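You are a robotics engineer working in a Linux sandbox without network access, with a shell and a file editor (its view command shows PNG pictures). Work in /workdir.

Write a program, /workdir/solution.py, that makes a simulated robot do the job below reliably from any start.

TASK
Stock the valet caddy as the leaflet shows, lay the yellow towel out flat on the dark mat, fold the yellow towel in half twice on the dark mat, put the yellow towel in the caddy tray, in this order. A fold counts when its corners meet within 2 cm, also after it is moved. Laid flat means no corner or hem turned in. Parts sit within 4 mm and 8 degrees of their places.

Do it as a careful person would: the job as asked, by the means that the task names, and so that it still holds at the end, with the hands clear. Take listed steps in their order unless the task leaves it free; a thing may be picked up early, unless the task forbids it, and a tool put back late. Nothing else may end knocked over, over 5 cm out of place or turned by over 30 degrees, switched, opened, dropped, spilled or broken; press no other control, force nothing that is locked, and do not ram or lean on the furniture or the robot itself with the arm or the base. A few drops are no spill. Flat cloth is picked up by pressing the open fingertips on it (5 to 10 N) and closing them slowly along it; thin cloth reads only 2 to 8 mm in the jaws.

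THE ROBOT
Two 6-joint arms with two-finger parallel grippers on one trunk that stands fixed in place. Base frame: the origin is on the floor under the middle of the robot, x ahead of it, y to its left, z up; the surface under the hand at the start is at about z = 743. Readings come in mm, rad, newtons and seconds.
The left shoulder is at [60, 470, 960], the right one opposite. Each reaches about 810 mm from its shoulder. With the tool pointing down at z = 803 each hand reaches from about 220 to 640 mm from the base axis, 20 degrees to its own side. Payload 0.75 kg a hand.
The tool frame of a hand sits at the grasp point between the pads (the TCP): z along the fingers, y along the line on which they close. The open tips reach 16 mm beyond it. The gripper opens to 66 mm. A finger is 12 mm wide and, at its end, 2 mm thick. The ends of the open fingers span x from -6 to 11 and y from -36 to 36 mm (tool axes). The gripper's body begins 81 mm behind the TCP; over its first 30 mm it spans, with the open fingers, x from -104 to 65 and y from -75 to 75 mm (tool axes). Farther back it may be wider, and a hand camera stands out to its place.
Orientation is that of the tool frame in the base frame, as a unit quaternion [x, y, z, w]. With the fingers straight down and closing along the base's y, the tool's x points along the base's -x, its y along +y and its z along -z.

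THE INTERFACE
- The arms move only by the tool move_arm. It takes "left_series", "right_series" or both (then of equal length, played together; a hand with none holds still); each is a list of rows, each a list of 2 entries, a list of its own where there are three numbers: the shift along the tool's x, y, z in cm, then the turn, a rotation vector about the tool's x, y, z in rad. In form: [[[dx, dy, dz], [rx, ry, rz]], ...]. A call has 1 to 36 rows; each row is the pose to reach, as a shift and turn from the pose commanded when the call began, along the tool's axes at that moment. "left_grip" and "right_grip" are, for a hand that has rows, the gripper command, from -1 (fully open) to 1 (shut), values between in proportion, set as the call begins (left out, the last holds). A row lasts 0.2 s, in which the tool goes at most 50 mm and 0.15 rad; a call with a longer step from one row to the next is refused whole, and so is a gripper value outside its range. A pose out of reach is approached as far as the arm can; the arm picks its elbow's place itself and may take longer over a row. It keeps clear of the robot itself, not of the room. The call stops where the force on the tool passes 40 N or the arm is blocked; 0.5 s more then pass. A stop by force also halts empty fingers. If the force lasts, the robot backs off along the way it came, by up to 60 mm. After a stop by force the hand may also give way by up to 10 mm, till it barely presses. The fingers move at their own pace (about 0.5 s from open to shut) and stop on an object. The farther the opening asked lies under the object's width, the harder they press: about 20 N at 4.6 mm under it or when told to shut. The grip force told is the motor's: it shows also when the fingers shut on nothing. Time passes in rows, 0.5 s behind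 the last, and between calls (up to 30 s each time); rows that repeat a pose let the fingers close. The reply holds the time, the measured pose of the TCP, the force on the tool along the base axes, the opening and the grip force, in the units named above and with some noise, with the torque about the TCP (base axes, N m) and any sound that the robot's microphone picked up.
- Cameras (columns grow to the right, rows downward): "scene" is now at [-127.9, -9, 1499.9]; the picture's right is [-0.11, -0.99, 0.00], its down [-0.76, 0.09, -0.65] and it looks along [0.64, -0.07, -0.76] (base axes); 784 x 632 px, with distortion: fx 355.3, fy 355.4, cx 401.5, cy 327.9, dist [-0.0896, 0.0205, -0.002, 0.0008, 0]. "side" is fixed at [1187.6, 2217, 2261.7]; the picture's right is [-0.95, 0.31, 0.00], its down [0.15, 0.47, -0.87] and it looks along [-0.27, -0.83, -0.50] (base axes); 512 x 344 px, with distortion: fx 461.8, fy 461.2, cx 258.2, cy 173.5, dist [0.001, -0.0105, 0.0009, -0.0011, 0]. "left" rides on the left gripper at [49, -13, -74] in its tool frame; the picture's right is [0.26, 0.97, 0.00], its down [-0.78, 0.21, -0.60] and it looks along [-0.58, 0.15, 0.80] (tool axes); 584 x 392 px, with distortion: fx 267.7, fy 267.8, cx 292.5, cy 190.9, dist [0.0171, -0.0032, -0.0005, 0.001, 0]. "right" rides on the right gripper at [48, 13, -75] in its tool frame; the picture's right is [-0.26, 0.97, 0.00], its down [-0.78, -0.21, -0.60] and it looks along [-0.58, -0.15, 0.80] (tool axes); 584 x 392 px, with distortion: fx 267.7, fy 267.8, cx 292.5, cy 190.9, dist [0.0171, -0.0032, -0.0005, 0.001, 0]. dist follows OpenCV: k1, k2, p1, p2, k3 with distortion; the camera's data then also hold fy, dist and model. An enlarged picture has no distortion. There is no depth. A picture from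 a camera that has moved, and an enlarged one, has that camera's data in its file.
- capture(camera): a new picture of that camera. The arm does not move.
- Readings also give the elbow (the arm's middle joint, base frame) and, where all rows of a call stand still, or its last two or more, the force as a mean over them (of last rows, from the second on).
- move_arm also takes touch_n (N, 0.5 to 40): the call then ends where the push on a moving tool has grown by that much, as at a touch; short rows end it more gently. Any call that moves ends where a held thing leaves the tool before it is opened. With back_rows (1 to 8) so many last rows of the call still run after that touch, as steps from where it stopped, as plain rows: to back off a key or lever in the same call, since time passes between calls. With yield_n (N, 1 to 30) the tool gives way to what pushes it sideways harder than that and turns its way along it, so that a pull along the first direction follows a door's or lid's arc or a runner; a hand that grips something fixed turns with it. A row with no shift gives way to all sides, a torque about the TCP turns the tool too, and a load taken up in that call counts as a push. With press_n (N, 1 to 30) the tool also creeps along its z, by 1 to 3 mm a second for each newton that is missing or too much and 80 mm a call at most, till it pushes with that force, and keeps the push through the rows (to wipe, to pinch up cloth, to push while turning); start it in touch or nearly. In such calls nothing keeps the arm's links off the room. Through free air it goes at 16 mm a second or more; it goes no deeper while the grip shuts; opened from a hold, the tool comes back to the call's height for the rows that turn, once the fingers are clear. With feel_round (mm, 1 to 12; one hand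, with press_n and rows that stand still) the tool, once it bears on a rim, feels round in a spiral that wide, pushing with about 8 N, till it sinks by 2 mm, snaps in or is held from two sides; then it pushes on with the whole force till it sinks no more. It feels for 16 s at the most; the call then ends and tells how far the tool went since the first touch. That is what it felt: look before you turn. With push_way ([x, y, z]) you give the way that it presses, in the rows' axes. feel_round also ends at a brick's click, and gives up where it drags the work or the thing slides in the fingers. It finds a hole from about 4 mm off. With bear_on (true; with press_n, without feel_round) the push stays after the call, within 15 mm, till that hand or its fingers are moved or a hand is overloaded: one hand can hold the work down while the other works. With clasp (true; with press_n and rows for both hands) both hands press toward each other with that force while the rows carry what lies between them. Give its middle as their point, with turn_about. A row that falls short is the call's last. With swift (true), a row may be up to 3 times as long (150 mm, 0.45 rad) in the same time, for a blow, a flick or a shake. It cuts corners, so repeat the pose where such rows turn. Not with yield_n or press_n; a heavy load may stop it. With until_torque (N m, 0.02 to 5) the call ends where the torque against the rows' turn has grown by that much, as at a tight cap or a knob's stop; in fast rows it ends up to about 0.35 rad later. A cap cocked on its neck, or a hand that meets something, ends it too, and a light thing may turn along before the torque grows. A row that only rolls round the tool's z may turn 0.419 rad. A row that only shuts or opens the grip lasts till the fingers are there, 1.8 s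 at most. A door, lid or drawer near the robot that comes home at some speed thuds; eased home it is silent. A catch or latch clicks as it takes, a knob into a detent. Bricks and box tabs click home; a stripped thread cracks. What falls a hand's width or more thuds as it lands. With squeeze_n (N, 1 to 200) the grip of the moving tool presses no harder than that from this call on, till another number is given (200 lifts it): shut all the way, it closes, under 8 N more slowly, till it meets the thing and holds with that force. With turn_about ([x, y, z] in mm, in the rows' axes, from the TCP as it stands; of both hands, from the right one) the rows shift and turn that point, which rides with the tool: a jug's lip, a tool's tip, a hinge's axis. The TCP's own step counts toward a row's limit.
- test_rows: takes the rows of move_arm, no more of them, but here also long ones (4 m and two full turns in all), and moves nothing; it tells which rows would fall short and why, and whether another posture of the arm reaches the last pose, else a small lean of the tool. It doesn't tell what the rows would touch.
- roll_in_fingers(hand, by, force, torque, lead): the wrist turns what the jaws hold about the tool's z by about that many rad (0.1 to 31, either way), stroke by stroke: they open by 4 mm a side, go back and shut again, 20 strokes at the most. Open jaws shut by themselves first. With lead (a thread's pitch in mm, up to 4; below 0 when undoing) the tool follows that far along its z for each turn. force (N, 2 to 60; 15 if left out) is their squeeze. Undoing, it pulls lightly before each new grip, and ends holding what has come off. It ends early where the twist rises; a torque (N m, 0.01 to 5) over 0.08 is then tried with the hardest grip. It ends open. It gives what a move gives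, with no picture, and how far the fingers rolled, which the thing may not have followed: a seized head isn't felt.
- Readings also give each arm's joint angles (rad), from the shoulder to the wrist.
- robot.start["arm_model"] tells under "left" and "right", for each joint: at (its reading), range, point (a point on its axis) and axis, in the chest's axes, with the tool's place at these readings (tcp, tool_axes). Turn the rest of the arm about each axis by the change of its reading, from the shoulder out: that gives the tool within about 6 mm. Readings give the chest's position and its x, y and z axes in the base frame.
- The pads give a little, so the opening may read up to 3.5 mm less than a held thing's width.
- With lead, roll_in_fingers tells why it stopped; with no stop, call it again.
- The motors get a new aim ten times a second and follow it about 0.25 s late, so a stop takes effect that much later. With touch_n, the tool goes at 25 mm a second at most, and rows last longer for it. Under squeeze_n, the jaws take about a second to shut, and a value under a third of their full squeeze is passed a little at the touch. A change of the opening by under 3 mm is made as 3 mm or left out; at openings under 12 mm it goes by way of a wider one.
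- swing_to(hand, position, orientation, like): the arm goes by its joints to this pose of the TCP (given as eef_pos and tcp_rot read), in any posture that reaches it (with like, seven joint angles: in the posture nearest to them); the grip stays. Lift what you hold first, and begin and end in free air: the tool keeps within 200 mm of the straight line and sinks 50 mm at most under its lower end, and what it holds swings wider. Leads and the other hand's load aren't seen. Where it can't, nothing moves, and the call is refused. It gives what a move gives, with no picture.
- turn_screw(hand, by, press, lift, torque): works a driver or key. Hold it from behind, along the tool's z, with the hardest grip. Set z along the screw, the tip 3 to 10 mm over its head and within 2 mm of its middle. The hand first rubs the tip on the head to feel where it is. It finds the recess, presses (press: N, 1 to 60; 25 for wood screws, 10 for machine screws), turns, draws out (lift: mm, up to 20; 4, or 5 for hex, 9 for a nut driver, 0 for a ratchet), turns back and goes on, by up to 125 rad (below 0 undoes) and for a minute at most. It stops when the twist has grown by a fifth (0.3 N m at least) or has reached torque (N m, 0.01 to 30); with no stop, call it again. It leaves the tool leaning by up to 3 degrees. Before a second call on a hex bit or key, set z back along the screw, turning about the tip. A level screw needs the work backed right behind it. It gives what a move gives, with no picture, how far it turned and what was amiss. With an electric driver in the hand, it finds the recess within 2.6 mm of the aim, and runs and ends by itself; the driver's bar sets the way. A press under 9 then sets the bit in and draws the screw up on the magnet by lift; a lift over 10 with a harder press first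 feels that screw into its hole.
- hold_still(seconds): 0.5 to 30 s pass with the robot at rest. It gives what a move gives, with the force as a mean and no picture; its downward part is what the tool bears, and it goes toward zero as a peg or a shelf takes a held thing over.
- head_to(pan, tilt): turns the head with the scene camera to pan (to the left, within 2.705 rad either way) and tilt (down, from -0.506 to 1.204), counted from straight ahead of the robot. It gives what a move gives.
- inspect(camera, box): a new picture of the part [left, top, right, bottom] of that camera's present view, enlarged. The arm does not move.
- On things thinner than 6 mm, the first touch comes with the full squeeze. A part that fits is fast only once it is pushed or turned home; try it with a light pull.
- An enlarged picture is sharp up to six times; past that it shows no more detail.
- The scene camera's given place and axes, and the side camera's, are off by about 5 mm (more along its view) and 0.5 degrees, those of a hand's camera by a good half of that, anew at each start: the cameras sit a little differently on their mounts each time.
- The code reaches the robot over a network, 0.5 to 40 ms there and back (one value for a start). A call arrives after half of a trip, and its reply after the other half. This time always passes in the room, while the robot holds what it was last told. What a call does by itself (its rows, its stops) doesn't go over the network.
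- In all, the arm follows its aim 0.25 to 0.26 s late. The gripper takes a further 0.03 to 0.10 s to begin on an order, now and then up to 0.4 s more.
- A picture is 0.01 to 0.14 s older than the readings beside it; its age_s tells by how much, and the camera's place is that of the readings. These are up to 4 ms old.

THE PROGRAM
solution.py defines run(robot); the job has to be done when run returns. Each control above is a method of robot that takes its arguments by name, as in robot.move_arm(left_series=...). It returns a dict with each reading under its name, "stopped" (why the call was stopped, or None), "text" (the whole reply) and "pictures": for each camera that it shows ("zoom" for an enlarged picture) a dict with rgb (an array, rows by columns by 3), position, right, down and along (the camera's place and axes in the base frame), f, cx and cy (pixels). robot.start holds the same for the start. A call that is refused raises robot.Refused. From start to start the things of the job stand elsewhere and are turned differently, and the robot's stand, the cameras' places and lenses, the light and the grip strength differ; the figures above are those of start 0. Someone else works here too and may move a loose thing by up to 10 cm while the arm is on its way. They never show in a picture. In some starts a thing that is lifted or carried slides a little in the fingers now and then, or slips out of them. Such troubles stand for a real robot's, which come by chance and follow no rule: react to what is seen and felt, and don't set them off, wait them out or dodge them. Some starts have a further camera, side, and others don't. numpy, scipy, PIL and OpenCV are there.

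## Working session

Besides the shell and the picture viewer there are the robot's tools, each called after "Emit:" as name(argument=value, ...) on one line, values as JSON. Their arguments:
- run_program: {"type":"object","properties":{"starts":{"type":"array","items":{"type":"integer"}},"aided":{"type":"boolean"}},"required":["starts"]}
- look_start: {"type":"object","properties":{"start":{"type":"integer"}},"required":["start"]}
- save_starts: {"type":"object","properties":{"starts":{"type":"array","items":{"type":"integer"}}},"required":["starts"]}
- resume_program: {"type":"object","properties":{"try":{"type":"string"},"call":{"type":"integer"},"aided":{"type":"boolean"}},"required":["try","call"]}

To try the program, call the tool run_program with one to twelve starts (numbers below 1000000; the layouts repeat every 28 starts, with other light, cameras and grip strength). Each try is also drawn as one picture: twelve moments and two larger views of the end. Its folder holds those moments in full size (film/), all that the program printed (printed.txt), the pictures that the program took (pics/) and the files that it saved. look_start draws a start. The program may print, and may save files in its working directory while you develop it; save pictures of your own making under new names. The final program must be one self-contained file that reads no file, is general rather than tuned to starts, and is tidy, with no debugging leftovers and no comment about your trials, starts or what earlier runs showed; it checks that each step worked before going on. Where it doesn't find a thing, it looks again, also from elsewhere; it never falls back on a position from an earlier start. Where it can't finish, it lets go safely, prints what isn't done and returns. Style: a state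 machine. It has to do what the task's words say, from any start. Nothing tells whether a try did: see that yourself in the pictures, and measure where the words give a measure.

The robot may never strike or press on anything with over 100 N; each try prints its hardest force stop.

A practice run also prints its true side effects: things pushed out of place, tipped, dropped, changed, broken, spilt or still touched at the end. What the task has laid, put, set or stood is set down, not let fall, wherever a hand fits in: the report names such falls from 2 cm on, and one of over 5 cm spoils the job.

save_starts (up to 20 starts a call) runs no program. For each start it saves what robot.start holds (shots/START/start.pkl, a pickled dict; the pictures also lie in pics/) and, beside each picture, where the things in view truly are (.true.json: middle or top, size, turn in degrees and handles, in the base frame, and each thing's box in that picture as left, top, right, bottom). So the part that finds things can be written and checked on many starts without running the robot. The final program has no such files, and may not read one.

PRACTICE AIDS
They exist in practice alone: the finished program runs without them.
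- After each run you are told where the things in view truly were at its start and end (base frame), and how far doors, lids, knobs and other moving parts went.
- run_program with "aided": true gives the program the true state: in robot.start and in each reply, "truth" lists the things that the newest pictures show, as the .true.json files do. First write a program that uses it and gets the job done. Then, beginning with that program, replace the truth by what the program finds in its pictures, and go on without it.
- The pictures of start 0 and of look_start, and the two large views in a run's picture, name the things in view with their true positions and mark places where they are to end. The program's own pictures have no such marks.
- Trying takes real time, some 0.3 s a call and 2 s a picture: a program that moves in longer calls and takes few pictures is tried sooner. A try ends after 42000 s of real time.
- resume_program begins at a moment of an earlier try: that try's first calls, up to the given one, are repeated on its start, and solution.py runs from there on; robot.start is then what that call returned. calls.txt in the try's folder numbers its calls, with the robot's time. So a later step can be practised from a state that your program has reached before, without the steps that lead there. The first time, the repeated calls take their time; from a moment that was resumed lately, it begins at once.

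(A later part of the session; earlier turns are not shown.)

```bash
cd /workdir; cat src/70_cloth.py; cat src/95_run.py
```

```text
# ---------------------------------------------------------------- handling the towel

PINCH_OPENING = 44.0
SCOOP_OPENING = 38.0
DRAG_OPENING = 16.0
FLAP = 9.0              # the cloth that a pinch leaves beyond its outer fingertip
HEM_GRASP = 26.0        # so much of a hem is between the fingers that have scooped it up
HEM_INSET = 26.0        # and so far from its corner
END_GRASP = 30.0        # so much of the folded towel
STACK_GRASP = 54.0      # and of the twice folded one
STACK_DROP = 114.0      # which then hangs so far below the fingertips
LAYER = 1.9             # the cloth's thickness
DIPS = {0: -0.12, 1: 0.033, 2: 0.095, 4: 0.06}      # a hand's lean with one fingertip on so many layers
PRESS = 6.0             # newtons
CREEP = 2.0             # a hand lands this much farther from its shoulder than it came down
TRAIL = 9.0             # a pressing hand ends a slide this far short
STILL = np.zeros(2)
AHEAD, LEFTWARD = np.eye(2)


def pinch_place(arm, middle, way, level, yaw, tilt=0.0, stroke=STILL, dip=0.0):
    """The place, with a yaw near the one given, at which the fingertips close along about a way
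    on a point, and from which they can make a stroke. The hand leans along its heading by the
    tilt, or more, and along the way by the dip. None if out of reach."""
    azimuth = arm.azimuth(middle)
    yaws = azimuth + wrap(bearing(way) + np.array([0.5, -0.5]) * math.pi - azimuth)
    leans = sorted(np.arange(tilt or -0.35, 0.76, 0.05), key=abs)
    for square in sorted(yaws, key=lambda other: abs(other - yaw)):
        outward = np.sign(math.cos(square - azimuth))
        for askew, lean in itertools.product((0.0, 0.15, -0.15, 0.3, -0.3, 0.45, -0.45, 0.6, -0.6), leans):
            ahead = heading(square + askew)
            place = Place(np.zeros(3), square + askew, outward * lean * ahead + dip * (way @ across(ahead)) * across(ahead))
            place = standing_on(place, at(middle, level))
            ends = [place, place.shifted(at(stroke, 0.0))]
            if (all(clearance(end, PINCH_OPENING, arm.obstacles) > 7 for end in ends)
                    and arm.reaches(*ends, place.shifted(at(6 * heading(azimuth), 25.0)))):
                return place
    return None


def standing_on(place, point):
    """A place shifted so that the fingertips stand on a point with their lower corners."""
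    return place.with_tip(point + 8 * abs(place.axes[2, 0]) * UP)


def land(rig, arm):
    """Presses the fingertips down until they sink no more."""
    for _ in range(4):
        before = arm.place.tip[2]
        rig.press({arm: STILL}, PRESS, rows=6)
        trace('  pressed', arm.place.tip, arm.force)  # dev
        if arm.force[2] > 5 and (arm.place.tip[2] > before - 0.7 or arm.place.tip[2] < CLOTH_Z + 1):
            return


def hover(rig, places, opening, height=55.0):
    """Brings the hands over their places, unless they are there."""
    if not all(places.values()):
        raise Trouble("the towel is out of reach")
    if all(length(arm.place.tip[:2] - place.tip[:2]) < 25 and abs(arm.place.yaw - place.yaw) < 0.3 for arm, place in places.items()):
        return
    for arm in list(places) * (len(places) - 1):
        rig.rest(arm)
    rig.go({arm: [arm.within_reach(stop) for stop in (arm.place.at_height(max(arm.place.point[2], HOVER_Z)),
                                                      place.at_height(HOVER_Z), place.shifted(height * UP))]
            for arm, place in places.items()}, opening=opening, pause=1)


def press_down(rig, arm, place, opening):
    """Brings the fingertips down on a place until they press there."""
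    hover(rig, {arm: place}, opening)
    place = place.shifted(at(-CREEP * heading(arm.azimuth(place.tip)), 0.0))
    rig.go({arm: place.shifted(32 * UP)}, speed=60, opening=opening, pause=2)
    for height in (20, 10, 3):
        if arm.place.tip[2] > place.tip[2] + height + 3:
            rig.move({arm: arm.place.with_tip(place.tip + height * UP)}, speed=40, pause=2)
        trace('  down', arm.place.tip - place.tip, (arm.place.lean - place.lean) * 1000)  # dev
    land(rig, arm)


def close_on(rig, arm, sweep=STILL):
    """Closes the pressing fingertips along the cloth and eases off."""
    rig.press({arm: sweep}, PRESS, rows=7, opening=0.0, squeeze_n=16)
    trace('  pinched', arm.place.tip, arm.width)  # dev
    rig.go({arm: arm.place.shifted(10 * UP)}, speed=50)
    jaws(rig, arm)  # dev


def has_cloth(arm):
    return arm.shut and 0.9 < arm.width < 20


def pinch(rig, arm, place, slide=STILL):
    """Pinches up the top layer of cloth, which it may first slide off those under it; tells
    whether it was caught."""
    press_down(rig, arm, place, PINCH_OPENING)
    if slide.any():
        rig.press({arm: slide + TRAIL * unit(slide)}, PRESS, rows=10)
    close_on(rig, arm)
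    return has_cloth(arm)


def pinch_together(rig, places, opening):
    """Pinches the cloth up with both hands at once."""
    hover(rig, places, opening)
    for arm, place in places.items():
        press_down(rig, arm, place, opening)
    rig.press(dict.fromkeys(places, STILL), PRESS + 2, rows=4)
    trace('ERR landed', *[a.place.tip - p.tip for a, p in places.items()])  # dev
    rig.press(dict.fromkeys(places, STILL), PRESS + 2, rows=9, opening=0.0, squeeze_n=20)
    trace('ERR shut', *[a.place.tip - p.tip for a, p in places.items()], [a.width for a in places])  # dev
    if not all(map(has_cloth, places)):
        rig.press(dict.fromkeys(places, STILL), PRESS, rows=5, opening=opening)
        lift_off(rig, places)
        raise Trouble("the fingers did not catch the towel")


def scoop_place(arm, held, inward, level, layers, yaw, tilt=0.0, grasp=HEM_GRASP, more_dip=0.0):
    """The place at which one fingertip stands on some layers of cloth and the other beside them."""
    middle = held - (grasp + SCOOP_OPENING - HEM_GRASP) / 2 * inward
    return pinch_place(arm, middle, inward, level + layers * LAYER / 2, yaw, tilt, held - middle, DIPS[layers] + more_dip)


def scoop(rig, arm, place, inward, grasp=HEM_GRASP):
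    """Holds the cloth down with one fingertip while the other sweeps its edge up against it;
    returns the point that was held down."""
    press_down(rig, arm, place, grasp + SCOOP_OPENING - HEM_GRASP)
    way = unit(arm.place.axes[:2, 1] * (arm.place.axes[:2, 1] @ inward))
    held = arm.place.tip[:2] + arm.width / 2 * way
    more = 4.0
    if grasp == STACK_GRASP:    # by steps, lest the fingertip on top should shift the layers
        rig.press({arm: more * way}, PRESS, rows=3)
        for opening in np.arange(arm.width - 10, 14, -10):
            rig.press({arm: (5 + more) * way}, PRESS, rows=3, opening=opening)
            more = np.clip(0.7 * ((held - arm.place.tip[:2]) @ way - arm.width / 2), -3, 3)
    close_on(rig, arm, (arm.width / 2 + more) * way)
    if END_GRASP <= grasp < STACK_GRASP: keep('end', rig.look(arm))  # dev
    trace('  scooped', held, arm.place.tip[:2] - held, arm.width)  # dev
    return held


def lift_off(rig, arms):
    rig.move({arm: arm.within_reach(arm.place.shifted(60 * UP)) for arm in arms}, speed=70)


def drag_place(arm, point, yaw, stroke=STILL, spare=6.0):
    """The most upright place, with a yaw near the one given, at which the fingertips press on a
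    point and can make a stroke with some reach to spare; None if there is none."""
    leans = sorted(plan_grid([-0.6, -0.6], [0.65, 0.65], 0.1).reshape(-1, 2), key=length)
    farther = at(spare * heading(arm.azimuth(point)), 0.0)
    for lean, askew in itertools.product(leans, (0.0, 0.25, -0.25)):
        place = standing_on(Place(point, yaw + askew, lean), point)
        if all(arm.reaches(end, end.shifted(farther)) and clearance(end, DRAG_OPENING, arm.obstacles) > 14
               for end in (place, place.shifted(at(stroke, 0.0)))):
            return place
    return None


class Drag:
    """Fingertips that press on the top layer of cloth and draw it along."""

    def __init__(self, rig, arm, place, opening=DRAG_OPENING):
        press_down(rig, arm, place, opening)
        self.rig, self.arm, self.command = rig, arm, arm.place.tip[:2]

    def __enter__(self):
        return self

    def __exit__(self, *_):
        """Takes the strain off first, so that the hand does not jump as it leaves the cloth."""
        self._steer(self.spot + 0.3 * (self.command - self.spot))
        lift_off(self.rig, [self.arm])

    @property
    def spot(self):
        return self.arm.place.tip[:2]

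    def _steer(self, command):
        shift, self.command = command - self.command, command
        self.rig.press({self.arm: shift}, PRESS, rows=4 + int(length(shift) / 12))

    def to(self, goal, tries=2):
        if clearance(self.arm.place.shifted(at(goal - self.spot, 0.0)), self.arm.width, self.arm.obstacles) < 1:
            raise Trouble(f"the {self.arm.name} hand has no room")
        way = unit(goal - self.spot)
        self._steer(goal + max(0.7 * TRAIL, 0.9 * (self.command - self.spot) @ way) * way)
        for _ in range(tries - 1):
            if length(goal - self.spot) > 2.5:
                self._steer(self.command + goal - self.spot)
        trace('  drag', goal - self.spot, 'lead', self.command - self.spot, self.arm.force)  # dev

    def edges(self, ways):
        """How far the towel reaches from the fingertips along some ways."""
        view = self.rig.look(self.arm)
        keep('pressing', view, tip=self.spot, outwards=ways)  # dev
        points = Outline([view], self.spot, 140).edge_points() - self.spot
        offsets = [(points @ way, np.abs(points @ across(way))) for way in ways]
        edges = [out[(aside < 18) & (out > aside.clip(5))] for out, aside in offsets]
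        if min(map(len, edges)) < 5:
            raise Trouble("the towel's edges are not to be seen")
        return np.array([np.median(edge) for edge in edges])


def over_corner(arm, corner, outwards, level):
    """The place at which to press near a corner with the camera above it."""
    inward, azimuth = -unit(outwards.sum(0)), arm.azimuth(corner)
    roll = np.clip(wrap(bearing(inward) - 0.26 * arm.side - azimuth), -2.6, 2.6)
    return drag_place(arm, at(corner + 60 * inward, level), azimuth + roll, spare=32.0)


def match_edges(rig, arm, corner, outwards, level, ways, senses):
    """Draws the top layer at a corner along some ways till its edges lie on those under it. Only the
    outermost edge shows, so the layer is drawn in till the outline stays, which tells where the others
    end, and out till the outline comes along, which tells where it ends itself. A sense of 1 or -1 says
    that it need only go out or in. Returns the slack that it has gained."""
    for _ in range(4):
        spots, reaches = np.zeros((2, 0, len(ways)))
        with Drag(rig, arm, over_corner(arm, corner, outwards, level)) as drag:
            start = drag.spot
            for least in [33] + 7 * [24]:
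                spots, reaches = np.vstack([spots, ways @ (drag.spot - start)]), np.vstack([reaches, drag.edges(ways)])
                trace('SWEEP', spots[-1], 'reach', reaches[-1], 'edge', (spots + reaches)[-1] - reaches[0], sweep_truth(ways))  # dev
                top_seen = (np.ptp(spots + reaches, axis=0) > 3) | (senses < 0)
                under_seen = (reaches.max(0) - reaches[0] > 3.5) | (senses > 0)
                matched = (spots + reaches).min(0) - reaches.min(0) + np.where(senses < 0, -1.0, 4.0)
                if top_seen.all() and under_seen.all():
                    drag.to(start + matched @ ways, tries=3)
                    trace('SWEEP end', ways @ (drag.spot - start), matched, sweep_truth(ways))  # dev
                    return spots.max(0) - matched
                if spots.min() < -36:
                    raise Trouble("a corner of the towel is turned in")
                if reaches.min() < least:       # the fingertips begin anew further in
                    break
                drag.to(start + np.select([~under_seen, ~top_seen], [spots.min(0) - 7, spots.max(0) + 5], matched) @ ways)
        corner = corner + ((spots + reaches)[-1] - 44).clip(None, 0) @ ways
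    raise Trouble("the towel's corners lie too far apart")


def stroke_out(rig, arm, corner, outward, level):
    """Strokes a corner flat: one fingertip holds the cloth down while the other slides out over it."""
    stroke = (FULL_OPENING / 2 + TRAIL) * outward
    place = pinch_place(arm, corner - FULL_OPENING * outward, outward, level, arm.azimuth(corner), stroke=stroke, dip=0.04)
    press_down(rig, arm, place, 0.0)
    trace('smoothing', place.lean)  # dev
    for opening in np.linspace(0, FULL_OPENING, 6)[1:]:
        rig.press({arm: stroke / 5}, PRESS, rows=3, opening=opening)
        trace('  smooth', arm.place.tip - at(corner, 0.0), arm.width, arm.force)  # dev
    lift_off(rig, [arm])


def pull_place(arm, point, stroke):
    return drag_place(arm, point, arm.azimuth(point), stroke) or drag_place(arm, point, arm.azimuth(point) / 2, stroke)


def pull_apart(rig, drags):
    """Presses both hands' fingertips on the cloth at their places and slides each in turn by its stroke."""
    hover(rig, {arm: place for arm, (place, _) in drags.items()}, 0.0)
    with Drag(rig, rig.left, drags[rig.left][0], 0.0) as left, Drag(rig, rig.right, drags[rig.right][0], 0.0) as right:
        for drag in (left, right):
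            stroke = drags[drag.arm][1]
            if stroke.any():
                drag.to(drag.spot + stroke)


def lead(rig, tracks, yaws=None, tilts=None, leans=None, speed=130.0, pause=1):
    """Takes the fingertips that hold the towel through points, turning the hands evenly to
    their last yaws, tilts and leans, and leaning them further only where their reach asks it."""
    tracks = {arm: np.vstack([arm.place.tip, points]) for arm, points in tracks.items()}
    legs = np.max([length(np.diff(points, axis=0)) for points in tracks.values()], 0) + 1e-3
    marks = np.r_[0, np.cumsum(legs)]
    stops = np.concatenate([np.linspace(a, b, math.ceil((b - a) / (0.2 * speed)) + 1)[1:]
                            for a, b in zip(marks, marks[1:])])
    paths = {arm: [] for arm in tracks}
    for arm, points in tracks.items():
        start, tilt, lean = arm.place, (tilts or {}).get(arm, 0.0), (leans or {}).get(arm, STILL)
        turn, extra = (yaws or {}).get(arm, start.yaw) - start.yaw, start.lean - tilt * heading(start.yaw)
        for share in stops / marks[-1]:
            tip = np.array([np.interp(share * marks[-1], marks, column) for column in points.T])
            yaw = start.yaw + share * turn
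            place = Place(tip, yaw, tilt * heading(yaw) + (1 - share) * extra + share * lean).with_tip(tip)
            paths[arm].append(arm.within_reach(place).with_tip(tip))
        if min(clearance(place, arm.width, arm.obstacles) for place in paths[arm]) < -3:
            raise Trouble(f"the {arm.name} hand has no room")
    rig.go(paths, speed=1.5 * speed, pause=pause)
    if any(arm.width < 0.5 for arm in tracks):
        raise Trouble("the towel slipped out of the fingers")


def unpinch(rig, outwards):
    """Lands the pinches, which hang low over the bench, backward so that their flaps trail
    outward; then opens the fingers, of which the outer ones press and draw the pinched loops flat."""
    paths = {}
    for arm, way in outwards.items():
        here = arm.place
        spot, closing = here.tip[:2] - 12 * way, across(heading(here.yaw))
        place = pinch_place(arm, spot, closing, CLOTH_Z + 6, here.yaw, stroke=40 * way, dip=-0.05 * way @ closing)
        paths[arm] = place if place and abs(place.yaw - here.yaw) < 1 else here.with_tip(at(spot, CLOTH_Z + 6))
    rig.go(paths, speed=50, pause=1)
    for arm in outwards:
        land(rig, arm)
    for opening, slide in ((0.0, 18), (16.0, 9), (32.0, 9), (PINCH_OPENING + 6, 9)):
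        rig.press({arm: slide * way for arm, way in outwards.items()}, PRESS, rows=4, opening=opening)
        trace('  unpinch', *[arm.place.tip for arm in outwards])  # dev
    lift_off(rig, outwards)


def let_lie(rig, outwards, opening=SCOOP_OPENING):
    """Opens the hands and draws each up and outward off the towel."""
    rig.stay(list(outwards), 3, opening=opening)
    rig.go({arm: arm.within_reach(arm.place.shifted(at(20 * way, 45.0))) for arm, way in outwards.items()}, speed=60)


def unroll(rig, ends, way):
    """Lets go of a hem that is laid last, and brushes its curl out along the way."""
    stroke = at((HEM_GRASP + 9) * way, 0.0)
    places = {arm: arm.within_reach(arm.place.with_tip(end + stroke)) for arm, end in ends.items()}
    for share in (0.0, 0.0, 0.3, 0.65, 1.0):
        if share == 0.3:
            rig.stay(list(ends), 3, opening=18.0)
        rig.go({arm: places[arm].with_tip(end + share * stroke) for arm, end in ends.items()}, speed=35, pause=1)
    lift_off(rig, ends)


def span(rig):
    return float(length(rig.left.place.tip - rig.right.place.tip))


def between_hands(rig):
    return (rig.left.place.tip[:2] + rig.right.place.tip[:2]) / 2


def abreast(rig, middles, width, way=LEFTWARD):
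    """Tracks for both hands, a width apart about the middles, the left one along the way."""
    return {arm: np.asarray(middles) + arm.side * width / 2 * at(way, 0.0) for arm in rig.arms}


def hoist(rig, inward, goal, turn, tilts=None):
    """Lifts a hem that both hands hold till the towel hangs free, and turns it on the way to
    a point; returns how far apart the hands are."""
    width, way = span(rig) - 1, bearing(rig.left.place.tip - rig.right.place.tip)
    lifted = at(between_hands(rig) + 50 * inward, goal[2])
    lead(rig, abreast(rig, [lifted], width, heading(way)), tilts=tilts, speed=110)
    shares = np.linspace(0, 1, 7)[1:]
    lead(rig, abreast(rig, lifted + shares[:, None] * (goal - lifted), width, heading(way + shares * turn)),
         {arm: arm.place.yaw + turn for arm in rig.arms}, tilts, speed=100, pause=3)
    return width


def tauten(rig, most):
    """Draws the right hand away from the left till the towel between them is just taut."""
    left, right = rig.arms
    way, pulls = unit(right.place.tip - left.place.tip), []
    while span(rig) < most:
        rig.go({right: right.within_reach(right.place.shifted(8 * way))}, speed=40, pause=1)
        pulls.append((left.force - right.force) @ way / 2)
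        trace('  stretch', span(rig), pulls[-1])  # dev
        if pulls[-1] > min(pulls) + 3.0:
            break
    return span(rig) - 6


def laying(end, way, drop, slide, last_height):
    """The track along a way on which cloth that hangs by the drop below the fingertips is drawn
    out flat, while its low edge trails by the slide."""
    curve = [(0.0, 0.0, 1.0), (0.0, 0.35, 1.0), (0.2, 0.7, 0.85), (0.5, 0.85, 0.68), (0.8, 0.9, 0.41),
             (0.94, 0.95, 0.21), (1.0, 1.0, 0.0)]
    track = np.array([at(end - ((1 - a) * drop + (1 - b) * slide) * way, MAT_Z + max(c * drop, last_height))
                      for a, b, c in curve])
    track[0, 2] += 35
    track[:, 0] = track[:, 0].clip(DECK_X + 62, min(640, 745 + end[1]))
    return track


def skimming(end, way, drop):
    """The like for cloth that hangs double: it lands at a shallow slope, so that both hems trail."""
    curve = [(-30, drop + 25), (-30, drop + 8), (65, drop - 28), (0.8 * drop, 0.45 * drop), (drop, 12.0)]
    return np.array([at(end + (run - drop) * way, MAT_Z + height) for run, height in curve])


def over_rim(end, way):
    """The track along a way on which the folded towel is drawn into the tray. It comes in low, so that
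    the tray's wall brushes its corners back."""
    curve = [(-56, STACK_DROP - 14), (25, STACK_DROP - 22), (48, 68), (68, 48), (80, 22), (98, 5), (128, -7)]
    return np.array([at(end + (run - curve[-1][0]) * way, RIM_Z + height) for run, height in curve])




PATIENCE = 5000.0       # seconds after which the towel is not begun anew
MOST_FAILURES = 6       # of any one state of the stocking
TASKS = {State.CHECK_STOCK: "stock the caddy", State.TURN_BACK: "lay the towel out flat",
         State.MATCH_AGAIN: "fold it twice", State.CHECK_TRAY: "put it in the tray"}       # by their last states
RESUMPTIONS = {State.MATCH_ONCE: State.MATCH_ONCE, State.FOLD_AGAIN: State.MATCH_ONCE,       # which keep the folds
               State.MATCH_AGAIN: State.MATCH_AGAIN, State.STOW: State.MATCH_AGAIN, State.CHECK_TRAY: State.CHECK_TRAY}
SETBACKS = (Trouble, ValueError, IndexError, cv2.error)     # the others come of a picture that makes no sense


def after_setback(job, state):
    """The state with which to go on once one has failed; None if it is time to give up."""
    job.failures[state] += 1
    if state in RESUMPTIONS and job.failures[state] % 3:
        return RESUMPTIONS[state]
    if state >= State.FIND_TOWEL:
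        return State.FIND_TOWEL if job.failures[state] < 4 * MOST_FAILURES else None
    if job.failures[state] >= MOST_FAILURES:
        return None
    return State.FIND_CADDY if state >= State.STAND_UP else state


def run(robot):
    job, state = Job(robot), State.CALIBRATE
    while state is not State.DONE:
        watch(job, state)  # dev
        try:
            following = getattr(job, state.name.lower())()
        except SETBACKS as setback:
            print(f"{state.name}: {setback}")
            blame(setback)  # dev
            job.recover()
            following = after_setback(job, state)
        if following is None or (following is State.DRAW_OUT and job.rig.time > PATIENCE):
            print("Not done:", "; ".join(task for last, task in TASKS.items() if last >= state))
            break
        state = following
    job.stand_clear()
```

```bash
cd /workdir; cat src/60_towel.py; sed -n 260,296p src/90_towel_job.py
```

```text
# ---------------------------------------------------------------- seeing the towel

SIDE = 314.0
FRINGE = 3.0        # the towel's outline shows this far beyond its hems
WHOLE, HALF = SIDE + 2 * FRINGE, SIDE / 2 + 2 * FRINGE
CLOTH_Z = MAT_Z + 1.5
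FAR_LEFT, NEAR_LEFT, NEAR_RIGHT, FAR_RIGHT = range(4)
NEAR_HEM, FAR_HEM = (NEAR_LEFT, NEAR_RIGHT), (FAR_LEFT, FAR_RIGHT)
LEFT_HEM, RIGHT_HEM = (FAR_LEFT, NEAR_LEFT), (NEAR_RIGHT, FAR_RIGHT)


@dataclass
class Corner:
    """A point of the towel's outline, the ways of its two edges, and how little it looks like
    a single square corner lying flat."""
    point: np.ndarray
    ways: np.ndarray
    flaw: float

    @property
    def inward(self):
        return unit(self.ways.sum(0))


def fit_line(points):
    """A point on the line through some points, and its way from the first to the last."""
    middle = points.mean(0)
    way = np.linalg.svd(points - middle, full_matrices=False)[2][0]
    return middle, way * np.sign(way @ (points[-1] - points[0]))


def crossing(first, second):
    (a, u), (b, v) = first, second
    return a + u * ((b - a) @ across(v)) / (u @ across(v) + 1e-9)


class Outline:
    """The towel from above, pieced together from views, on a grid of 1 mm around a point."""

    def __init__(self, views, around, reach=420):
        self.views = views
        self.low = np.round(around[:2]) - reach
        grid = at(plan_grid(self.low, self.low + 2 * reach, 1.0), CLOTH_Z)
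        total, weights = np.zeros(grid.shape[:2] + (2,)), np.zeros(grid.shape[:2])
        for view in views:
            rays = grid - view.origin
            steep = -unit(rays)[..., 2]
            weight = view.sees(grid) * (steep > 0.6) * (400 * steep / length(rays)) ** 6
            layers = np.dstack([likeness(view.rgb, "yellow"), view.rgb[..., 0] / towel_red(view)])
            total += weight[..., None] * view.sample(layers, grid)
            weights += weight
        yellow, self.shade = np.moveaxis(total / (weights[..., None] + 1e-9), -1, 0)
        self.seen = weights > 0
        labels, count = ndimage.label(grown(shrunk(blurred(yellow, 1.0) > 0.5, 2), 4))
        sizes = np.bincount(labels.ravel(), minlength=2)[1:]
        self.mask = ndimage.binary_fill_holes((labels == sizes.argmax() + 1) & (blurred(yellow, 1.0) > 0.5))
        self.area = float(self.mask.sum())
        self.border = np.zeros((0, 2))
        if self.area > 10 * reach:
            contours = cv2.findContours(self.mask.astype(np.uint8), cv2.RETR_EXTERNAL, cv2.CHAIN_APPROX_NONE)[0]
            points = ndimage.gaussian_filter1d(max(contours, key=len)[:, 0, ::-1].astype(float), 1.5, axis=0, mode="wrap")
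            run = np.r_[0, np.cumsum(length(np.diff(points, axis=0)))]
            self.border = self.low + np.stack([np.interp(np.arange(run[-1]), run, c) for c in points.T], -1)

    def value(self, image, points):
        return pick(image, (np.asarray(points)[..., :2] - self.low)[..., ::-1])

    @property
    def middle(self):
        return self.low + np.argwhere(self.mask).mean(0)

    def box(self):
        """The least rectangle around the outline: its frame, turned least, and its size."""
        middle, size, degrees = cv2.minAreaRect(self.border.astype(np.float32))
        quarters = round(degrees / 90)
        return Frame(np.array(middle), math.radians(degrees - 90 * quarters)), np.roll(size, quarters)

    def quad(self):
        """Where the lines of its four edges meet: far left, near left, near right, far right."""
        frame, size = self.box()
        local, lines = frame.local(self.border) / (size / 2), []
        for axis, sign in ((0, 1), (1, 1), (0, -1), (1, -1)):
            edge = (sign * local[:, axis] > 0.6) & (np.abs(local[:, 1 - axis]) < 0.6)
            if edge.sum() < 20:
                raise Trouble("the towel has no four edges")
            lines.append(fit_line(self.border[edge][np.argsort(local[edge, 1 - axis])]))
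        return np.array([crossing(lines[i], lines[(i + 1) % 4]) for i in range(4)])

    def sides(self):
        """The lengths of its left, near, right and far edge."""
        corners = self.quad()
        return length(np.roll(corners, -1, 0) - corners)

    def raggedness(self, numbers=(0, 1, 2, 3), within=math.inf):
        """How far the outline and the lines of its four edges part at the most, within some
        distance of some of its corners."""
        corners = self.quad()
        ideal = np.linspace(corners, np.roll(corners, 1, 0), 160).reshape(-1, 2)
        gaps = length(ideal[:, None] - self.border)
        near = length(np.vstack([ideal, self.border])[:, None] - corners[list(numbers)]).min(1) < within
        return float(np.r_[gaps.min(1), gaps.min(0)][near].max())

    def flaw(self, first, second):
        """How far the edge between two of its corners is from a whole, straight hem."""
        quad = self.quad()
        return self.raggedness((first, second), SIDE / 2) + abs(length(quad[second] - quad[first]) - WHOLE) / 2

    def hem(self, first, second):
        """Two of its corners, measured each by itself, and the way from the edge between them inward."""
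        quad = self.quad()
        along = unit(quad[second] - quad[first])
        inward = across(along) * np.sign((quad.mean(0) - quad[first]) @ across(along))
        corners = [self.corner_near(quad[first], [inward, along]), self.corner_near(quad[second], [inward, -along])]
        if any(corner is None for corner in corners):
            raise Trouble("a corner of the towel is not to be seen")
        return corners, inward

    def corner(self, number):
        """One of its four corners, and the ways out of it across the edge after and before it."""
        quad = self.quad()
        outward = unit(sum(unit(quad[number] - quad[number - step]) for step in (1, 3)))
        return quad[number], heading(bearing(outward) + np.array([0.25, -0.25]) * math.pi)

    def blunt_corners(self):
        """The numbers of the corners that are turned in."""
        return [number for number, corner in enumerate(self.quad()) if self.depth(corner) < -11]

    def depth(self, point):
        return cv2.pointPolygonTest(self.border.astype(np.float32), tuple(point), True)

    def outermost(self, way):
        return self.border[(self.border @ way).argmax()]

    def ends(self, hem):
        """Spots on the very edge of the cloth near both ends of a hem, and the way out across it."""
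        first, second = heading(self.box()[0].yaw + (0.25 + 0.5 * np.array(hem)) * math.pi)
        outward, along = unit(first + second), unit(first - second)
        return np.array([self.outermost(outward + 0.7 * way) - 5 * outward - 11 * way for way in (along, -along)]), outward

    def slack(self, hem):
        """How much too short a hem is, and how hollow."""
        ends = self.ends(hem)[0]
        return np.array([SIDE - 22 - length(ends[1] - ends[0]), 5 - min(map(self.depth, np.linspace(*ends, 20)))]).clip(0)

    def measures(self, sides, under, over, ragged):
        """Whether it is four-sided, with its sides so little under and over some lengths."""
        try:
            excess = self.sides() - sides
        except Trouble:
            return False
        trace('measures', self.quad().mean(0), self.box()[0].yaw, excess, 'rag', self.raggedness(), 'area', self.area / SIDE ** 2)  # dev
        return excess.min() > -under and excess.max() < over and self.raggedness() < ragged

    def cut_off(self):
        """The points of the border beyond which nothing was seen."""
        return self.border[self.value(grown(~self.seen, 6), self.border) > 0.5]

    def edge_points(self):
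        """The points of the border at which the towel was seen to end."""
        return self.border[self.value(grown(~self.seen, 4), self.border) < 0.5]

    def corner_near(self, guess, ways):
        """The corner near a guess from which two edges run along these ways; None if it is not seen."""
        ways = np.array(ways)
        local = (self.edge_points() - guess) @ ways.T
        local = local[length(local) < 100]
        if len(local) < 30:
            return None
        offsets = local - local[local.sum(1).argmin()]
        edges = [(along > 8) & (along < 45) & (out < along) for out, along in (offsets.T, offsets.T[::-1])]
        if min(edge.sum() for edge in edges) < 6:
            return None
        return guess + [np.median(local[edge, axis]) for axis, edge in enumerate(edges)] @ ways

    def corners(self):
        """The outline's points, the most like a flat corner first."""
        border = self.border
        before, after = (unit(np.roll(border, k, 0) - border) for k in (22, -22))
        sharp = (before * after).sum(1) - 2 * (self.value(self.mask, border + 8 * unit(before + after)) < 0.5)
        peaks = np.nonzero((sharp == ndimage.maximum_filter1d(sharp, 41, mode="wrap")) & (sharp > -0.7))[0]
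        creases = length(np.dstack(np.gradient(blurred(self.shade, 1.5)))) * shrunk(self.mask, 6)
        found = []
        for peak in peaks:
            lines = [fit_line(border[(peak + sign * np.arange(5, 40)) % len(border)]) for sign in (1, -1)]
            ways = np.array([way for _, way in lines])
            point = crossing(*lines)
            blunt = length(point - border[peak])
            if blunt > 25:
                point = border[peak]
            sector = point + np.linspace(0, 45, 23)[:, None, None] * unit(np.linspace(*ways, 15))
            crease = np.percentile(self.value(creases, sector), 95)
            unseen = self.value(grown(~self.seen, 6), sector).max()
            parts = [abs(ways[0] @ ways[1]) / 0.25, max(blunt - 2.5, 0) / 3, crease / 0.012, 9 * unseen]
            found.append(Corner(point, ways, float(length(parts))))
            found[-1].parts = parts  # dev
        return sorted(found, key=lambda corner: corner.flaw)

    def seam(self):
        """How dark the darkest line across its middle is, such as a layer makes that lies turned back."""
        shade = blurred(self.shade, 1.0)
        lines = 1 - shade / ndimage.grey_closing(shade, 21).clip(0.1)
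        return float(np.percentile(self.value(lines, plan_grid(self.middle - 35, self.middle + 35, 1.0)), 96))

    def is_flat(self, ease=0.0):
        """Whether the whole towel shows, with no corner or hem turned in; ripples may take up an ease."""
        return self.measures(WHOLE, 18 + ease, 10, 12.5 + ease / 2) and self.area > SIDE * (SIDE + 2 - ease)


def towel_red(view):
    """The red of the towel where it is well lit."""
    reds = view.rgb[..., 0][likeness(view.rgb, "yellow") > 0.5]
    return float(np.percentile(reds, 70)) if len(reds) > 50 else 200.0


def glance(rig, arm, target):
    """The towel's outline near a point, as one hand sees it from two sides."""
    views = []
    places = arm.viewpoints(at(target, CLOTH_Z), 330, HOVER_Z + 20)
    for place in [place for place in places if hands_apart(place, rig.other(arm).place) > 40][:2]:
        rig.travel(arm, place, height=HOVER_Z + 40, opening=FULL_OPENING, pause=2)
        views.append(rig.look(arm))
    keep('scan', views, around=target)  # dev
    outline = Outline(views, target)
    if len(outline.border) == 0:
        raise Trouble("the towel is not where it was laid")
    return outline


def scan(rig, arms, around, distance=430.0):
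    """Looks down on the towel near a point till its whole outline has been seen."""
    views, target, used = [], np.array(around[:2], float), Counter()
    for _ in range(6):
        arm = min(arms, key=lambda arm: length(target - arm.shoulder[:2]))
        places = arm.viewpoints(at(target, CLOTH_Z), distance, HOVER_Z + 40)
        if not places:
            break
        if rig.other(arm) in arms:
            rig.rest(rig.other(arm))
        key = tuple(np.round(target / 80))
        rig.travel(arm, places[used[key] % len(places)], height=HOVER_Z + 40, opening=FULL_OPENING, pause=2)
        used[key] += 1
        views.append(rig.look(arm))
        outline = Outline(views, around)
        gaps = outline.cut_off()
        if len(gaps) == 0:
            keep('scan', views, around=around)  # dev
            return outline
        farthest = gaps[length(gaps - outline.middle).argmax()]
        target = gaps[length(gaps - farthest) < 120].mean(0)
    keep('scan', views, around=around)  # dev
    raise Trouble("the towel is not to be seen whole")


                raise Trouble("the fingers did not catch the towel's hem")
        self.left_at, self.tended, self.lip = middle, [], hem == NEAR_HEM
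        track = laying(middle + (SIDE / 2 - min(grasps)) * way, way, SIDE - min(grasps), 50.0, 14.0)
        width = hoist(rig, inward, at([EASY_REACH[0], middle[1]], track[0, 2]), wrap(bearing(way) - bearing(inward)))
        if hem == FAR_HEM:
            width = tauten(rig, SIDE - self.inset)
        lead(rig, abreast(rig, track[:1], width), pause=4)
        towel('hang'); trace('ERR tips', rig.left.place.tip, rig.right.place.tip)  # dev
        lead(rig, abreast(rig, track[1:], width), leans=dict.fromkeys(rig.arms, -pitch * way), speed=110)
        towel('laid')  # dev
        return abreast(rig, at(track[-1], CLOTH_Z + 5), width)

    def spread(self):
        """Turns the towel over by its near hem, so that what was tucked under comes to lie on top.
        The scooped hem keeps a crease and is left standing up as a lip."""
        self.spreads += 1
        self.inset = 22.0 + min(self.towel.raggedness(NEAR_HEM, 60) / 2, 18)
        middle = self.on_mat_near(EASY_REACH).clip([0, -25], [413, 25])
        unroll(self.rig, self.turn_over(NEAR_HEM, [HEM_GRASP], middle, 0.0), AHEAD)
        return State.FIND_TOWEL

    def turn_back(self):
        """Turns the towel over onto the mat by the lip, which bends the crease out of it."""
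        middle, self.lip = self.on_mat_near(EASY_REACH + [12, 0]), False
        room = middle[0] - SIDE / 2 - DECK_X
        self.turn_over(FAR_HEM, [-8.0, HEM_GRASP], middle, 0.3 if room > 110 else 0.05)
        let_lie(self.rig, dict.fromkeys(self.rig.arms, -AHEAD), 20.0)
        return State.FIND_TOWEL

    def fold_once(self):
        """Pinches the towel up along its middle, so that its halves fall together, and lays it
        down with its ends near and far and its open side to the right."""
        rig, corners = self.rig, self.towel.quad()
        near_end = max(DECK_X + 105, self.mat.origin[0] - MAT_HALF[0] + 25)
        end = self.free_near([near_end + SIDE / 2, max(-40, self.mat.origin[1] - 50)], 244.0).clip(None, [math.inf, 0])
        sides = corners[:2].mean(0), corners[2:].mean(0)
        line = unit(sides[0] - sides[1])
```

```bash
cd /workdir/dev; cat mkset.py ve2.py t3.py; cat hooks.py | head -120; cat ../exp/full.py
```

```text
"""collects scans of folded packets with the true corners -> /tmp/set.pkl"""
from lib import *
import re
out=[]
for n in [113,114,129,135,136,137,138,146,148,150]+[int(a) for a in sys.argv[1:]]:
  for r in sorted(glob.glob(f'/workdir/runs/{n:03d}_start*')):
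    L=open(r+'/log.txt').read().split('\n'); raw=None; I=None
    for l in L:
        if 'TOWEL before' in l:
            B=np.array(eval(re.search(r'\[\[.*?\]\]',l)[0])); d=B[:,:2]-B[:,:2].mean(0); I=[int((d@w).argmax()) for w in ([1,-1],[-1,-1],[-1,1],[1,1])]
        m=re.search(r'TOWEL (rough|fold2|tray|tidied) (\[\[.*?\]\])',l)
        if m and I:
            c=int(l[1:].split()[0])
            raw=raw or [pickle.load(open(f,'rb')) for f in sorted(glob.glob(r+'/dbg/*_scan.pkl'))]
            kk=[k for k in raw if c-3<=k['n']<=c]
            if kk: out.append(dict(run=r[-12:].replace('_start',':'),tag=m[1],C=np.array(eval(m[2]))[I],k=kk[-1],caddy=pickle.load(open(r+'/job.pkl','rb'))['caddy']))
pickle.dump(out,open('/tmp/set.pkl','wb')); print(Counter(e['tag'] for e in out))
from lib import *
ims=[];lab=[]
for e in pickle.load(open('/tmp/set.pkl','rb')):
    if e['tag']!=sys.argv[1] or int(e['run'][:3])<int(sys.argv[2]): continue
    k=unpack(e['k']); F=Frame(*e['caddy']); u=np.arange(-115,115,0.75); F=Frame(F.world(TRAY_MIDDLE),F.yaw)
    if e['tag'] in('rough','fold2'): F=Frame(Outline(k['obj'],k['around'],200).middle,math.pi/2)
    P=at(F.world(np.dstack(np.meshgrid(u,u[::-1]))),752.)
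    tot=0;w=0
    for v in k['obj']:
        s=v.sees(P)[...,None]*1.0; tot=tot+s*v.sample(v.rgb,P)*225/towel_red(v)*(np.asarray(w)==0); w=np.maximum(w,s)
    im=np.clip(tot,0,255).astype(np.uint8); C=e['C']; D=C[:,None]-C
    for i,p in enumerate(C):
        a=F.local(p); cv2.circle(im,(int((a[0]+115)/.75),int((115-a[1])/.75)),2,[(255,0,0),(0,160,0),(0,0,255),(255,255,255)][i],-1)
    ims.append(im); lab.append('%s %d/%d'%(e['run'],length(D[...,:2]).max(),length(D).max()))
grid(ims,6,'/workdir/view/a.png',size=(307,307),labels=lab)
import glob,re,numpy as np,sys
for n in sys.argv[1:]:
  for r in sorted(glob.glob(f'/workdir/runs/{n}_start*')):
    row=None
    for l in open(r+'/log.txt'):
        if 'TOWEL before' in l:
            B=np.array(eval(re.search(r'\[\[.*?\]\]',l)[0])); d=B[:,:2]-B[:,:2].mean(0); I=[int((d@w).argmax()) for w in ([1,-1],[-1,-1],[-1,1],[1,1])]
        if '== FOLD_AGAIN' in l: row=[r[-12:]]
        if row is None: continue
        if 'ERR scooped' in l: row.append(l.split()[-2][0]+l.split()[-1][:-1])
        m=re.search(r'TOWEL (held|pulled|rough|fold2|tray|tidied) (\[\[.*?\]\])',l)
        if m:
            C=np.array(eval(m[2]))[I]; f=lambda v:'%d,%d'%(-v[1],v[0])
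            if m[1]=='held': row.append('z3,4=%d,%d far(%s)'%(C[2,2]-743,C[3,2]-743,f(C[1]-C[0])))
            elif m[1]=='pulled': row.append('>(%s)'%f(C[1]-C[0]))
            elif m[1]=='fold2': row.append('F2 '+' '.join(f(c-C[0]) for c in C[1:])+' z%d'%(C[3,2]-743))
            else:
                D=C[:,None]-C; row.append('%s %d/%d'%(m[1],np.linalg.norm(D[...,:2],axis=2).max(),np.linalg.norm(D,axis=2).max()))
        if 'TROUBLE' in l or '== DONE' in l or l.strip().endswith('] end'): print(*row,l.split()[-1]); row=None
# ---- development hooks
import pickle as _pickle, time as _time, os as _os, traceback as _tb
class Dev:
    cur=None; first=0
    def __init__(s,robot):
        s._r=robot; s.start=robot.start; s.Refused=robot.Refused; s.n=0; s.t=robot.start.get('time',0); s.t0=_time.time()
        s.f=open('log.txt','w'); s.T={}; s.calls=open('calls.pkl','wb'); Dev.cur=s; s._note('start',{},robot.start); s.k=0; s.pics=[]
        _os.makedirs('dbg',exist_ok=True)
    def _note(s,name,kw,r):
        for t in r.get('truth') or []: s.T[t['name']]=t
        s.t=r.get('time',s.t)
        _pickle.dump((s.n,name,kw,{k:v for k,v in r.items() if k!='pictures'}),s.calls); s.calls.flush()
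    def __getattr__(s,name):
        def call(**kw):
            s.n+=1; r=getattr(s._r,name)(**kw); s._note(name,kw,r)
            extra=[l for l in r['text'].split('\n') if any(w in l for w in ('stopped','reach','sound','heard','left the','slip','thud','click')) and 'as much as was asked' not in l]
            if extra and name!='test_rows': trace('   !',name,' | '.join(extra)[:260])
            return r
        return call
def _fmt(a):
    if isinstance(a,np.ndarray): return str(np.round(a.astype(float),1 if np.abs(a).max(initial=0)>5 else 2).tolist()).replace(' ','')
    if isinstance(a,(float,np.floating)): return '%.2f'%a
    if isinstance(a,(list,tuple)): return '['+','.join(_fmt(x) for x in a)+']'
    return str(a)
def trace(*a):
    s=Dev.cur; print(f'[{s.n+Dev.first} {s.t:.0f}s {_time.time()-s.t0:.0f}r]',*[_fmt(x) for x in a],file=s.f,flush=True)
def keep(tag,obj=None,**kw):
    """saves views (as png + pickle) or other objects"""
    s=Dev.cur; s.k+=1; base=f'dbg/{s.k:03d}_{tag}'
    def pack(o):
        if isinstance(o,View):
            d=dict(o.__dict__); d['rgb']=cv2.imencode('.png',o.rgb)[1]; d['free']=cv2.imencode('.png',o.free.astype(np.uint8))[1]
            return ('View',{k:v for k,v in d.items() if k in('rgb','free','origin','axes','lens','distortion','size','joints','eye')})
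        if isinstance(o,(Frame,Place)): return (type(o).__name__,dict(o.__dict__))
        if isinstance(o,Arm): return o.name
        if isinstance(o,(list,tuple)): return [pack(x) for x in o]
        if isinstance(o,dict): return {pack(k):pack(x) for k,x in o.items()}
        return o
    _pickle.dump(dict(obj=pack(obj),truth=dict(s.T),n=s.n,**pack(kw)),open(base+'.pkl','wb'))
def refresh_truth():
    s=Dev.cur; s.capture(camera='scene'); return s.T
def snap(tag,c,h):
    """scene zoom for my own eyes"""
    s=Dev.cur; v=View(s.start['pictures']['scene']) if 'scene' in s.start['pictures'] else getattr(s,'_sv',None) if '_sv' in s.__dict__ else None
    if v is None: v=s._sv=View(s.capture(camera='scene')['pictures']['scene'])
    P=np.array([[c[0]+a*h[0],c[1]+b*h[1],c[2]+e*h[2]] for a in (-1,1) for b in (-1,1) for e in (-1,1)])
    uv=v.project(P); lo=np.maximum(uv.min(0),0); hi=np.minimum(uv.max(0),[783,631])
    z=View(s.inspect(camera='scene',box=[int(lo[0]),int(lo[1]),int(hi[0]),int(hi[1])])['pictures']['zoom']); keep(tag,z); return z
def guarded(fn):
    def run(robot):
        d=Dev(robot)
        try: fn(d)
        except Exception: trace('CRASH',_tb.format_exc()[-900:]); print('CRASH',_tb.format_exc()[-200:])
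        trace('end')
    return run
def report(part):
    if not Dev.cur.T: return
    T=refresh_truth(); t=T['valet caddy']; F=Frame(np.array(t['centre'][:2]),math.radians(t['yaw']))
    trace('RESULT',part.colour,F.local(T[part.name]['centre']),T[part.name]['centre'][2],T[part.name]['tilt'],t['centre'])
def towel(tag=''):
    T=refresh_truth(); t=T['yellow towel']; c=np.array(t['own_corners'])
    trace('TOWEL',tag,c,'open',t['lies_open'],'top',t['top_z'],{k:v for k,v in t.items() if k not in('name','centre','corners','top_z','own_corners','lies_open','box')})
    return c
def save_job(job,name='job'):
    rig=job.rig
    d=dict(start={k:v for k,v in Dev.cur.start.items() if k!='pictures'},arms=[dict(offsets=a.offsets,mount=a.mount,lag=a.lag,gains=a.gains) for a in rig.arms],
           mat=(job.mat.origin,job.mat.yaw),caddy=(job.caddy.origin,job.caddy.yaw) if job.caddy else None,n=Dev.cur.n,first=Dev.first)
    _pickle.dump(d,open(name+'.pkl','wb')); trace('SAVED',name)
def scene(mat,tag,z=800.,h=(260,330,80)): return snap(tag,at(mat.origin+[0,40],z),h)
def jaws(rig,arm,tag='jaws'):
    if not Dev.jaws: return
    u,w=(292+(35 if arm.name=='left' else -35)*0,150)
    z=rig._true_view(arm,Dev.cur.inspect(camera=arm.name,box=[u-110,w-100,u+110,w+120])['pictures']['zoom']); keep(tag,z)
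Dev.jaws=True
def fold_dist(c):
    d=length(c[:,None]-c[None]); return np.round(d[np.triu_indices(4,1)])
def closeup(rig,arm,p,tag='close',half=45):
    try:
        pl=arm.viewpoints(p,260,HOVER_Z-20)[0]; rig.travel(arm,pl,height=HOVER_Z,opening=FULL_OPENING,pause=2)
    except (Trouble,IndexError) as t: trace('no closeup',t); return
    v=rig.look(arm); P=np.array(p)+half*np.array([[1,1,0],[1,-1,0],[-1,1,0],[-1,-1,0],[0,0,.6]]); keep(tag,rig.enlarge(arm,v,P),p=p)
def sweep_truth(outwards):
    T=refresh_truth()
    if not T: return ''
    d=Dev.before[:,:2]-Dev.before[:,:2].mean(0); L=np.array(T['yellow towel']['own_corners'])[[int((d@w).argmax()) for w in ([1,-1],[-1,-1],[-1,1],[1,1])]]
    tip=Dev.rig.right.place.tip
    return ' '.join('L%d(%s,z%d)'%(i+1,','.join('%d'%round(v) for v in outwards@(p-tip)[:2]),round(p[2]-MAT_Z)) for i,p in enumerate(L) if length(p-tip)<150)
_rig_init=Rig.__init__
def _rig_new(s,r): _rig_init(s,r); Dev.rig=s
Rig.__init__=_rig_new
def hanging(rig,arm,dz):
    snap('hang',arm.place.tip-[0,0,dz],(90,90,70)); keep('hang',rig.look(arm))
LAY={0: (0, [484, -532], 0.47), 1: (0, [439, -522], 0.7), 2: (0, [498, -536], -0.02), 3: (0, [388, -419], -1.68), 4: (0, [420, -564], -0.82), 5: (0, [531, -583], -0.54), 6: (0, [467, -399], -1.2), 7: (0, [491, -479], -1.45), 8: (0, [418, -484], 0.28), 9: (0, [474, -373], -0.98), 10: (0, [502, -479], -2.95), 11: (0, [420, -424], 0.03), 12: (0, [402, -473], -0.68), 13: (0, [350, -482], 0.1), 14: (0, [414, -460], -1.27), 15: (0, [440, -464], 1.19), 16: (0, [397, -395], 0.12), 17: (0, [453, -480], -1.75), 18: (0, [405, -509], 0.28), 19: (0, [394, -407], 1.54), 20: (0, [442, -457], -1.68), 21: (0, [417, -451], -1.52), 22: (0, [368, -381], 1.68), 23: (0, [476, -385], 0.35), 24: (0, [471, -518], -1.26), 25: (0, [513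, -365], -0.21), 26: (0, [473, -358], 2.88), 27: (0, [501, -549], 0.45)}
def LAYOUT(job): return min(LAY, key=lambda n: length(job.caddy.origin - LAY[n][1]) + 100 * abs(wrap(job.caddy.yaw - LAY[n][2])))
def VARIANT(job): return LAYOUT(job)
BUDGET = 2600
def watch(job, state):
    if _time.time() - Dev.cur.t0 > BUDGET - {State.DRAW_OUT:900,State.SPREAD:500,State.FOLD_ONCE:300,State.FOLD_AGAIN:300}.get(state,0) and state < State.STOW: raise Over
    trace('==', state.name)
    if job.caddy: save_job(job)
def blame(t): trace('TROUBLE' if isinstance(t, Trouble) else 'CRASH', t if isinstance(t, Trouble) else _tb.format_exc()[-700:].replace('\n', ' '))
_ct = Job.check_tray
def check_tray(job):
    _ct(job); trace('== DONE'); snap('done', at(job.left_at, 760.), (130, 130, 20)); return State.DONE
Job.check_tray = check_tray
_run = run
def main(robot):
    Dev.jaws = False
    with suppress(Over): _run(robot)
run=guarded(main)
```

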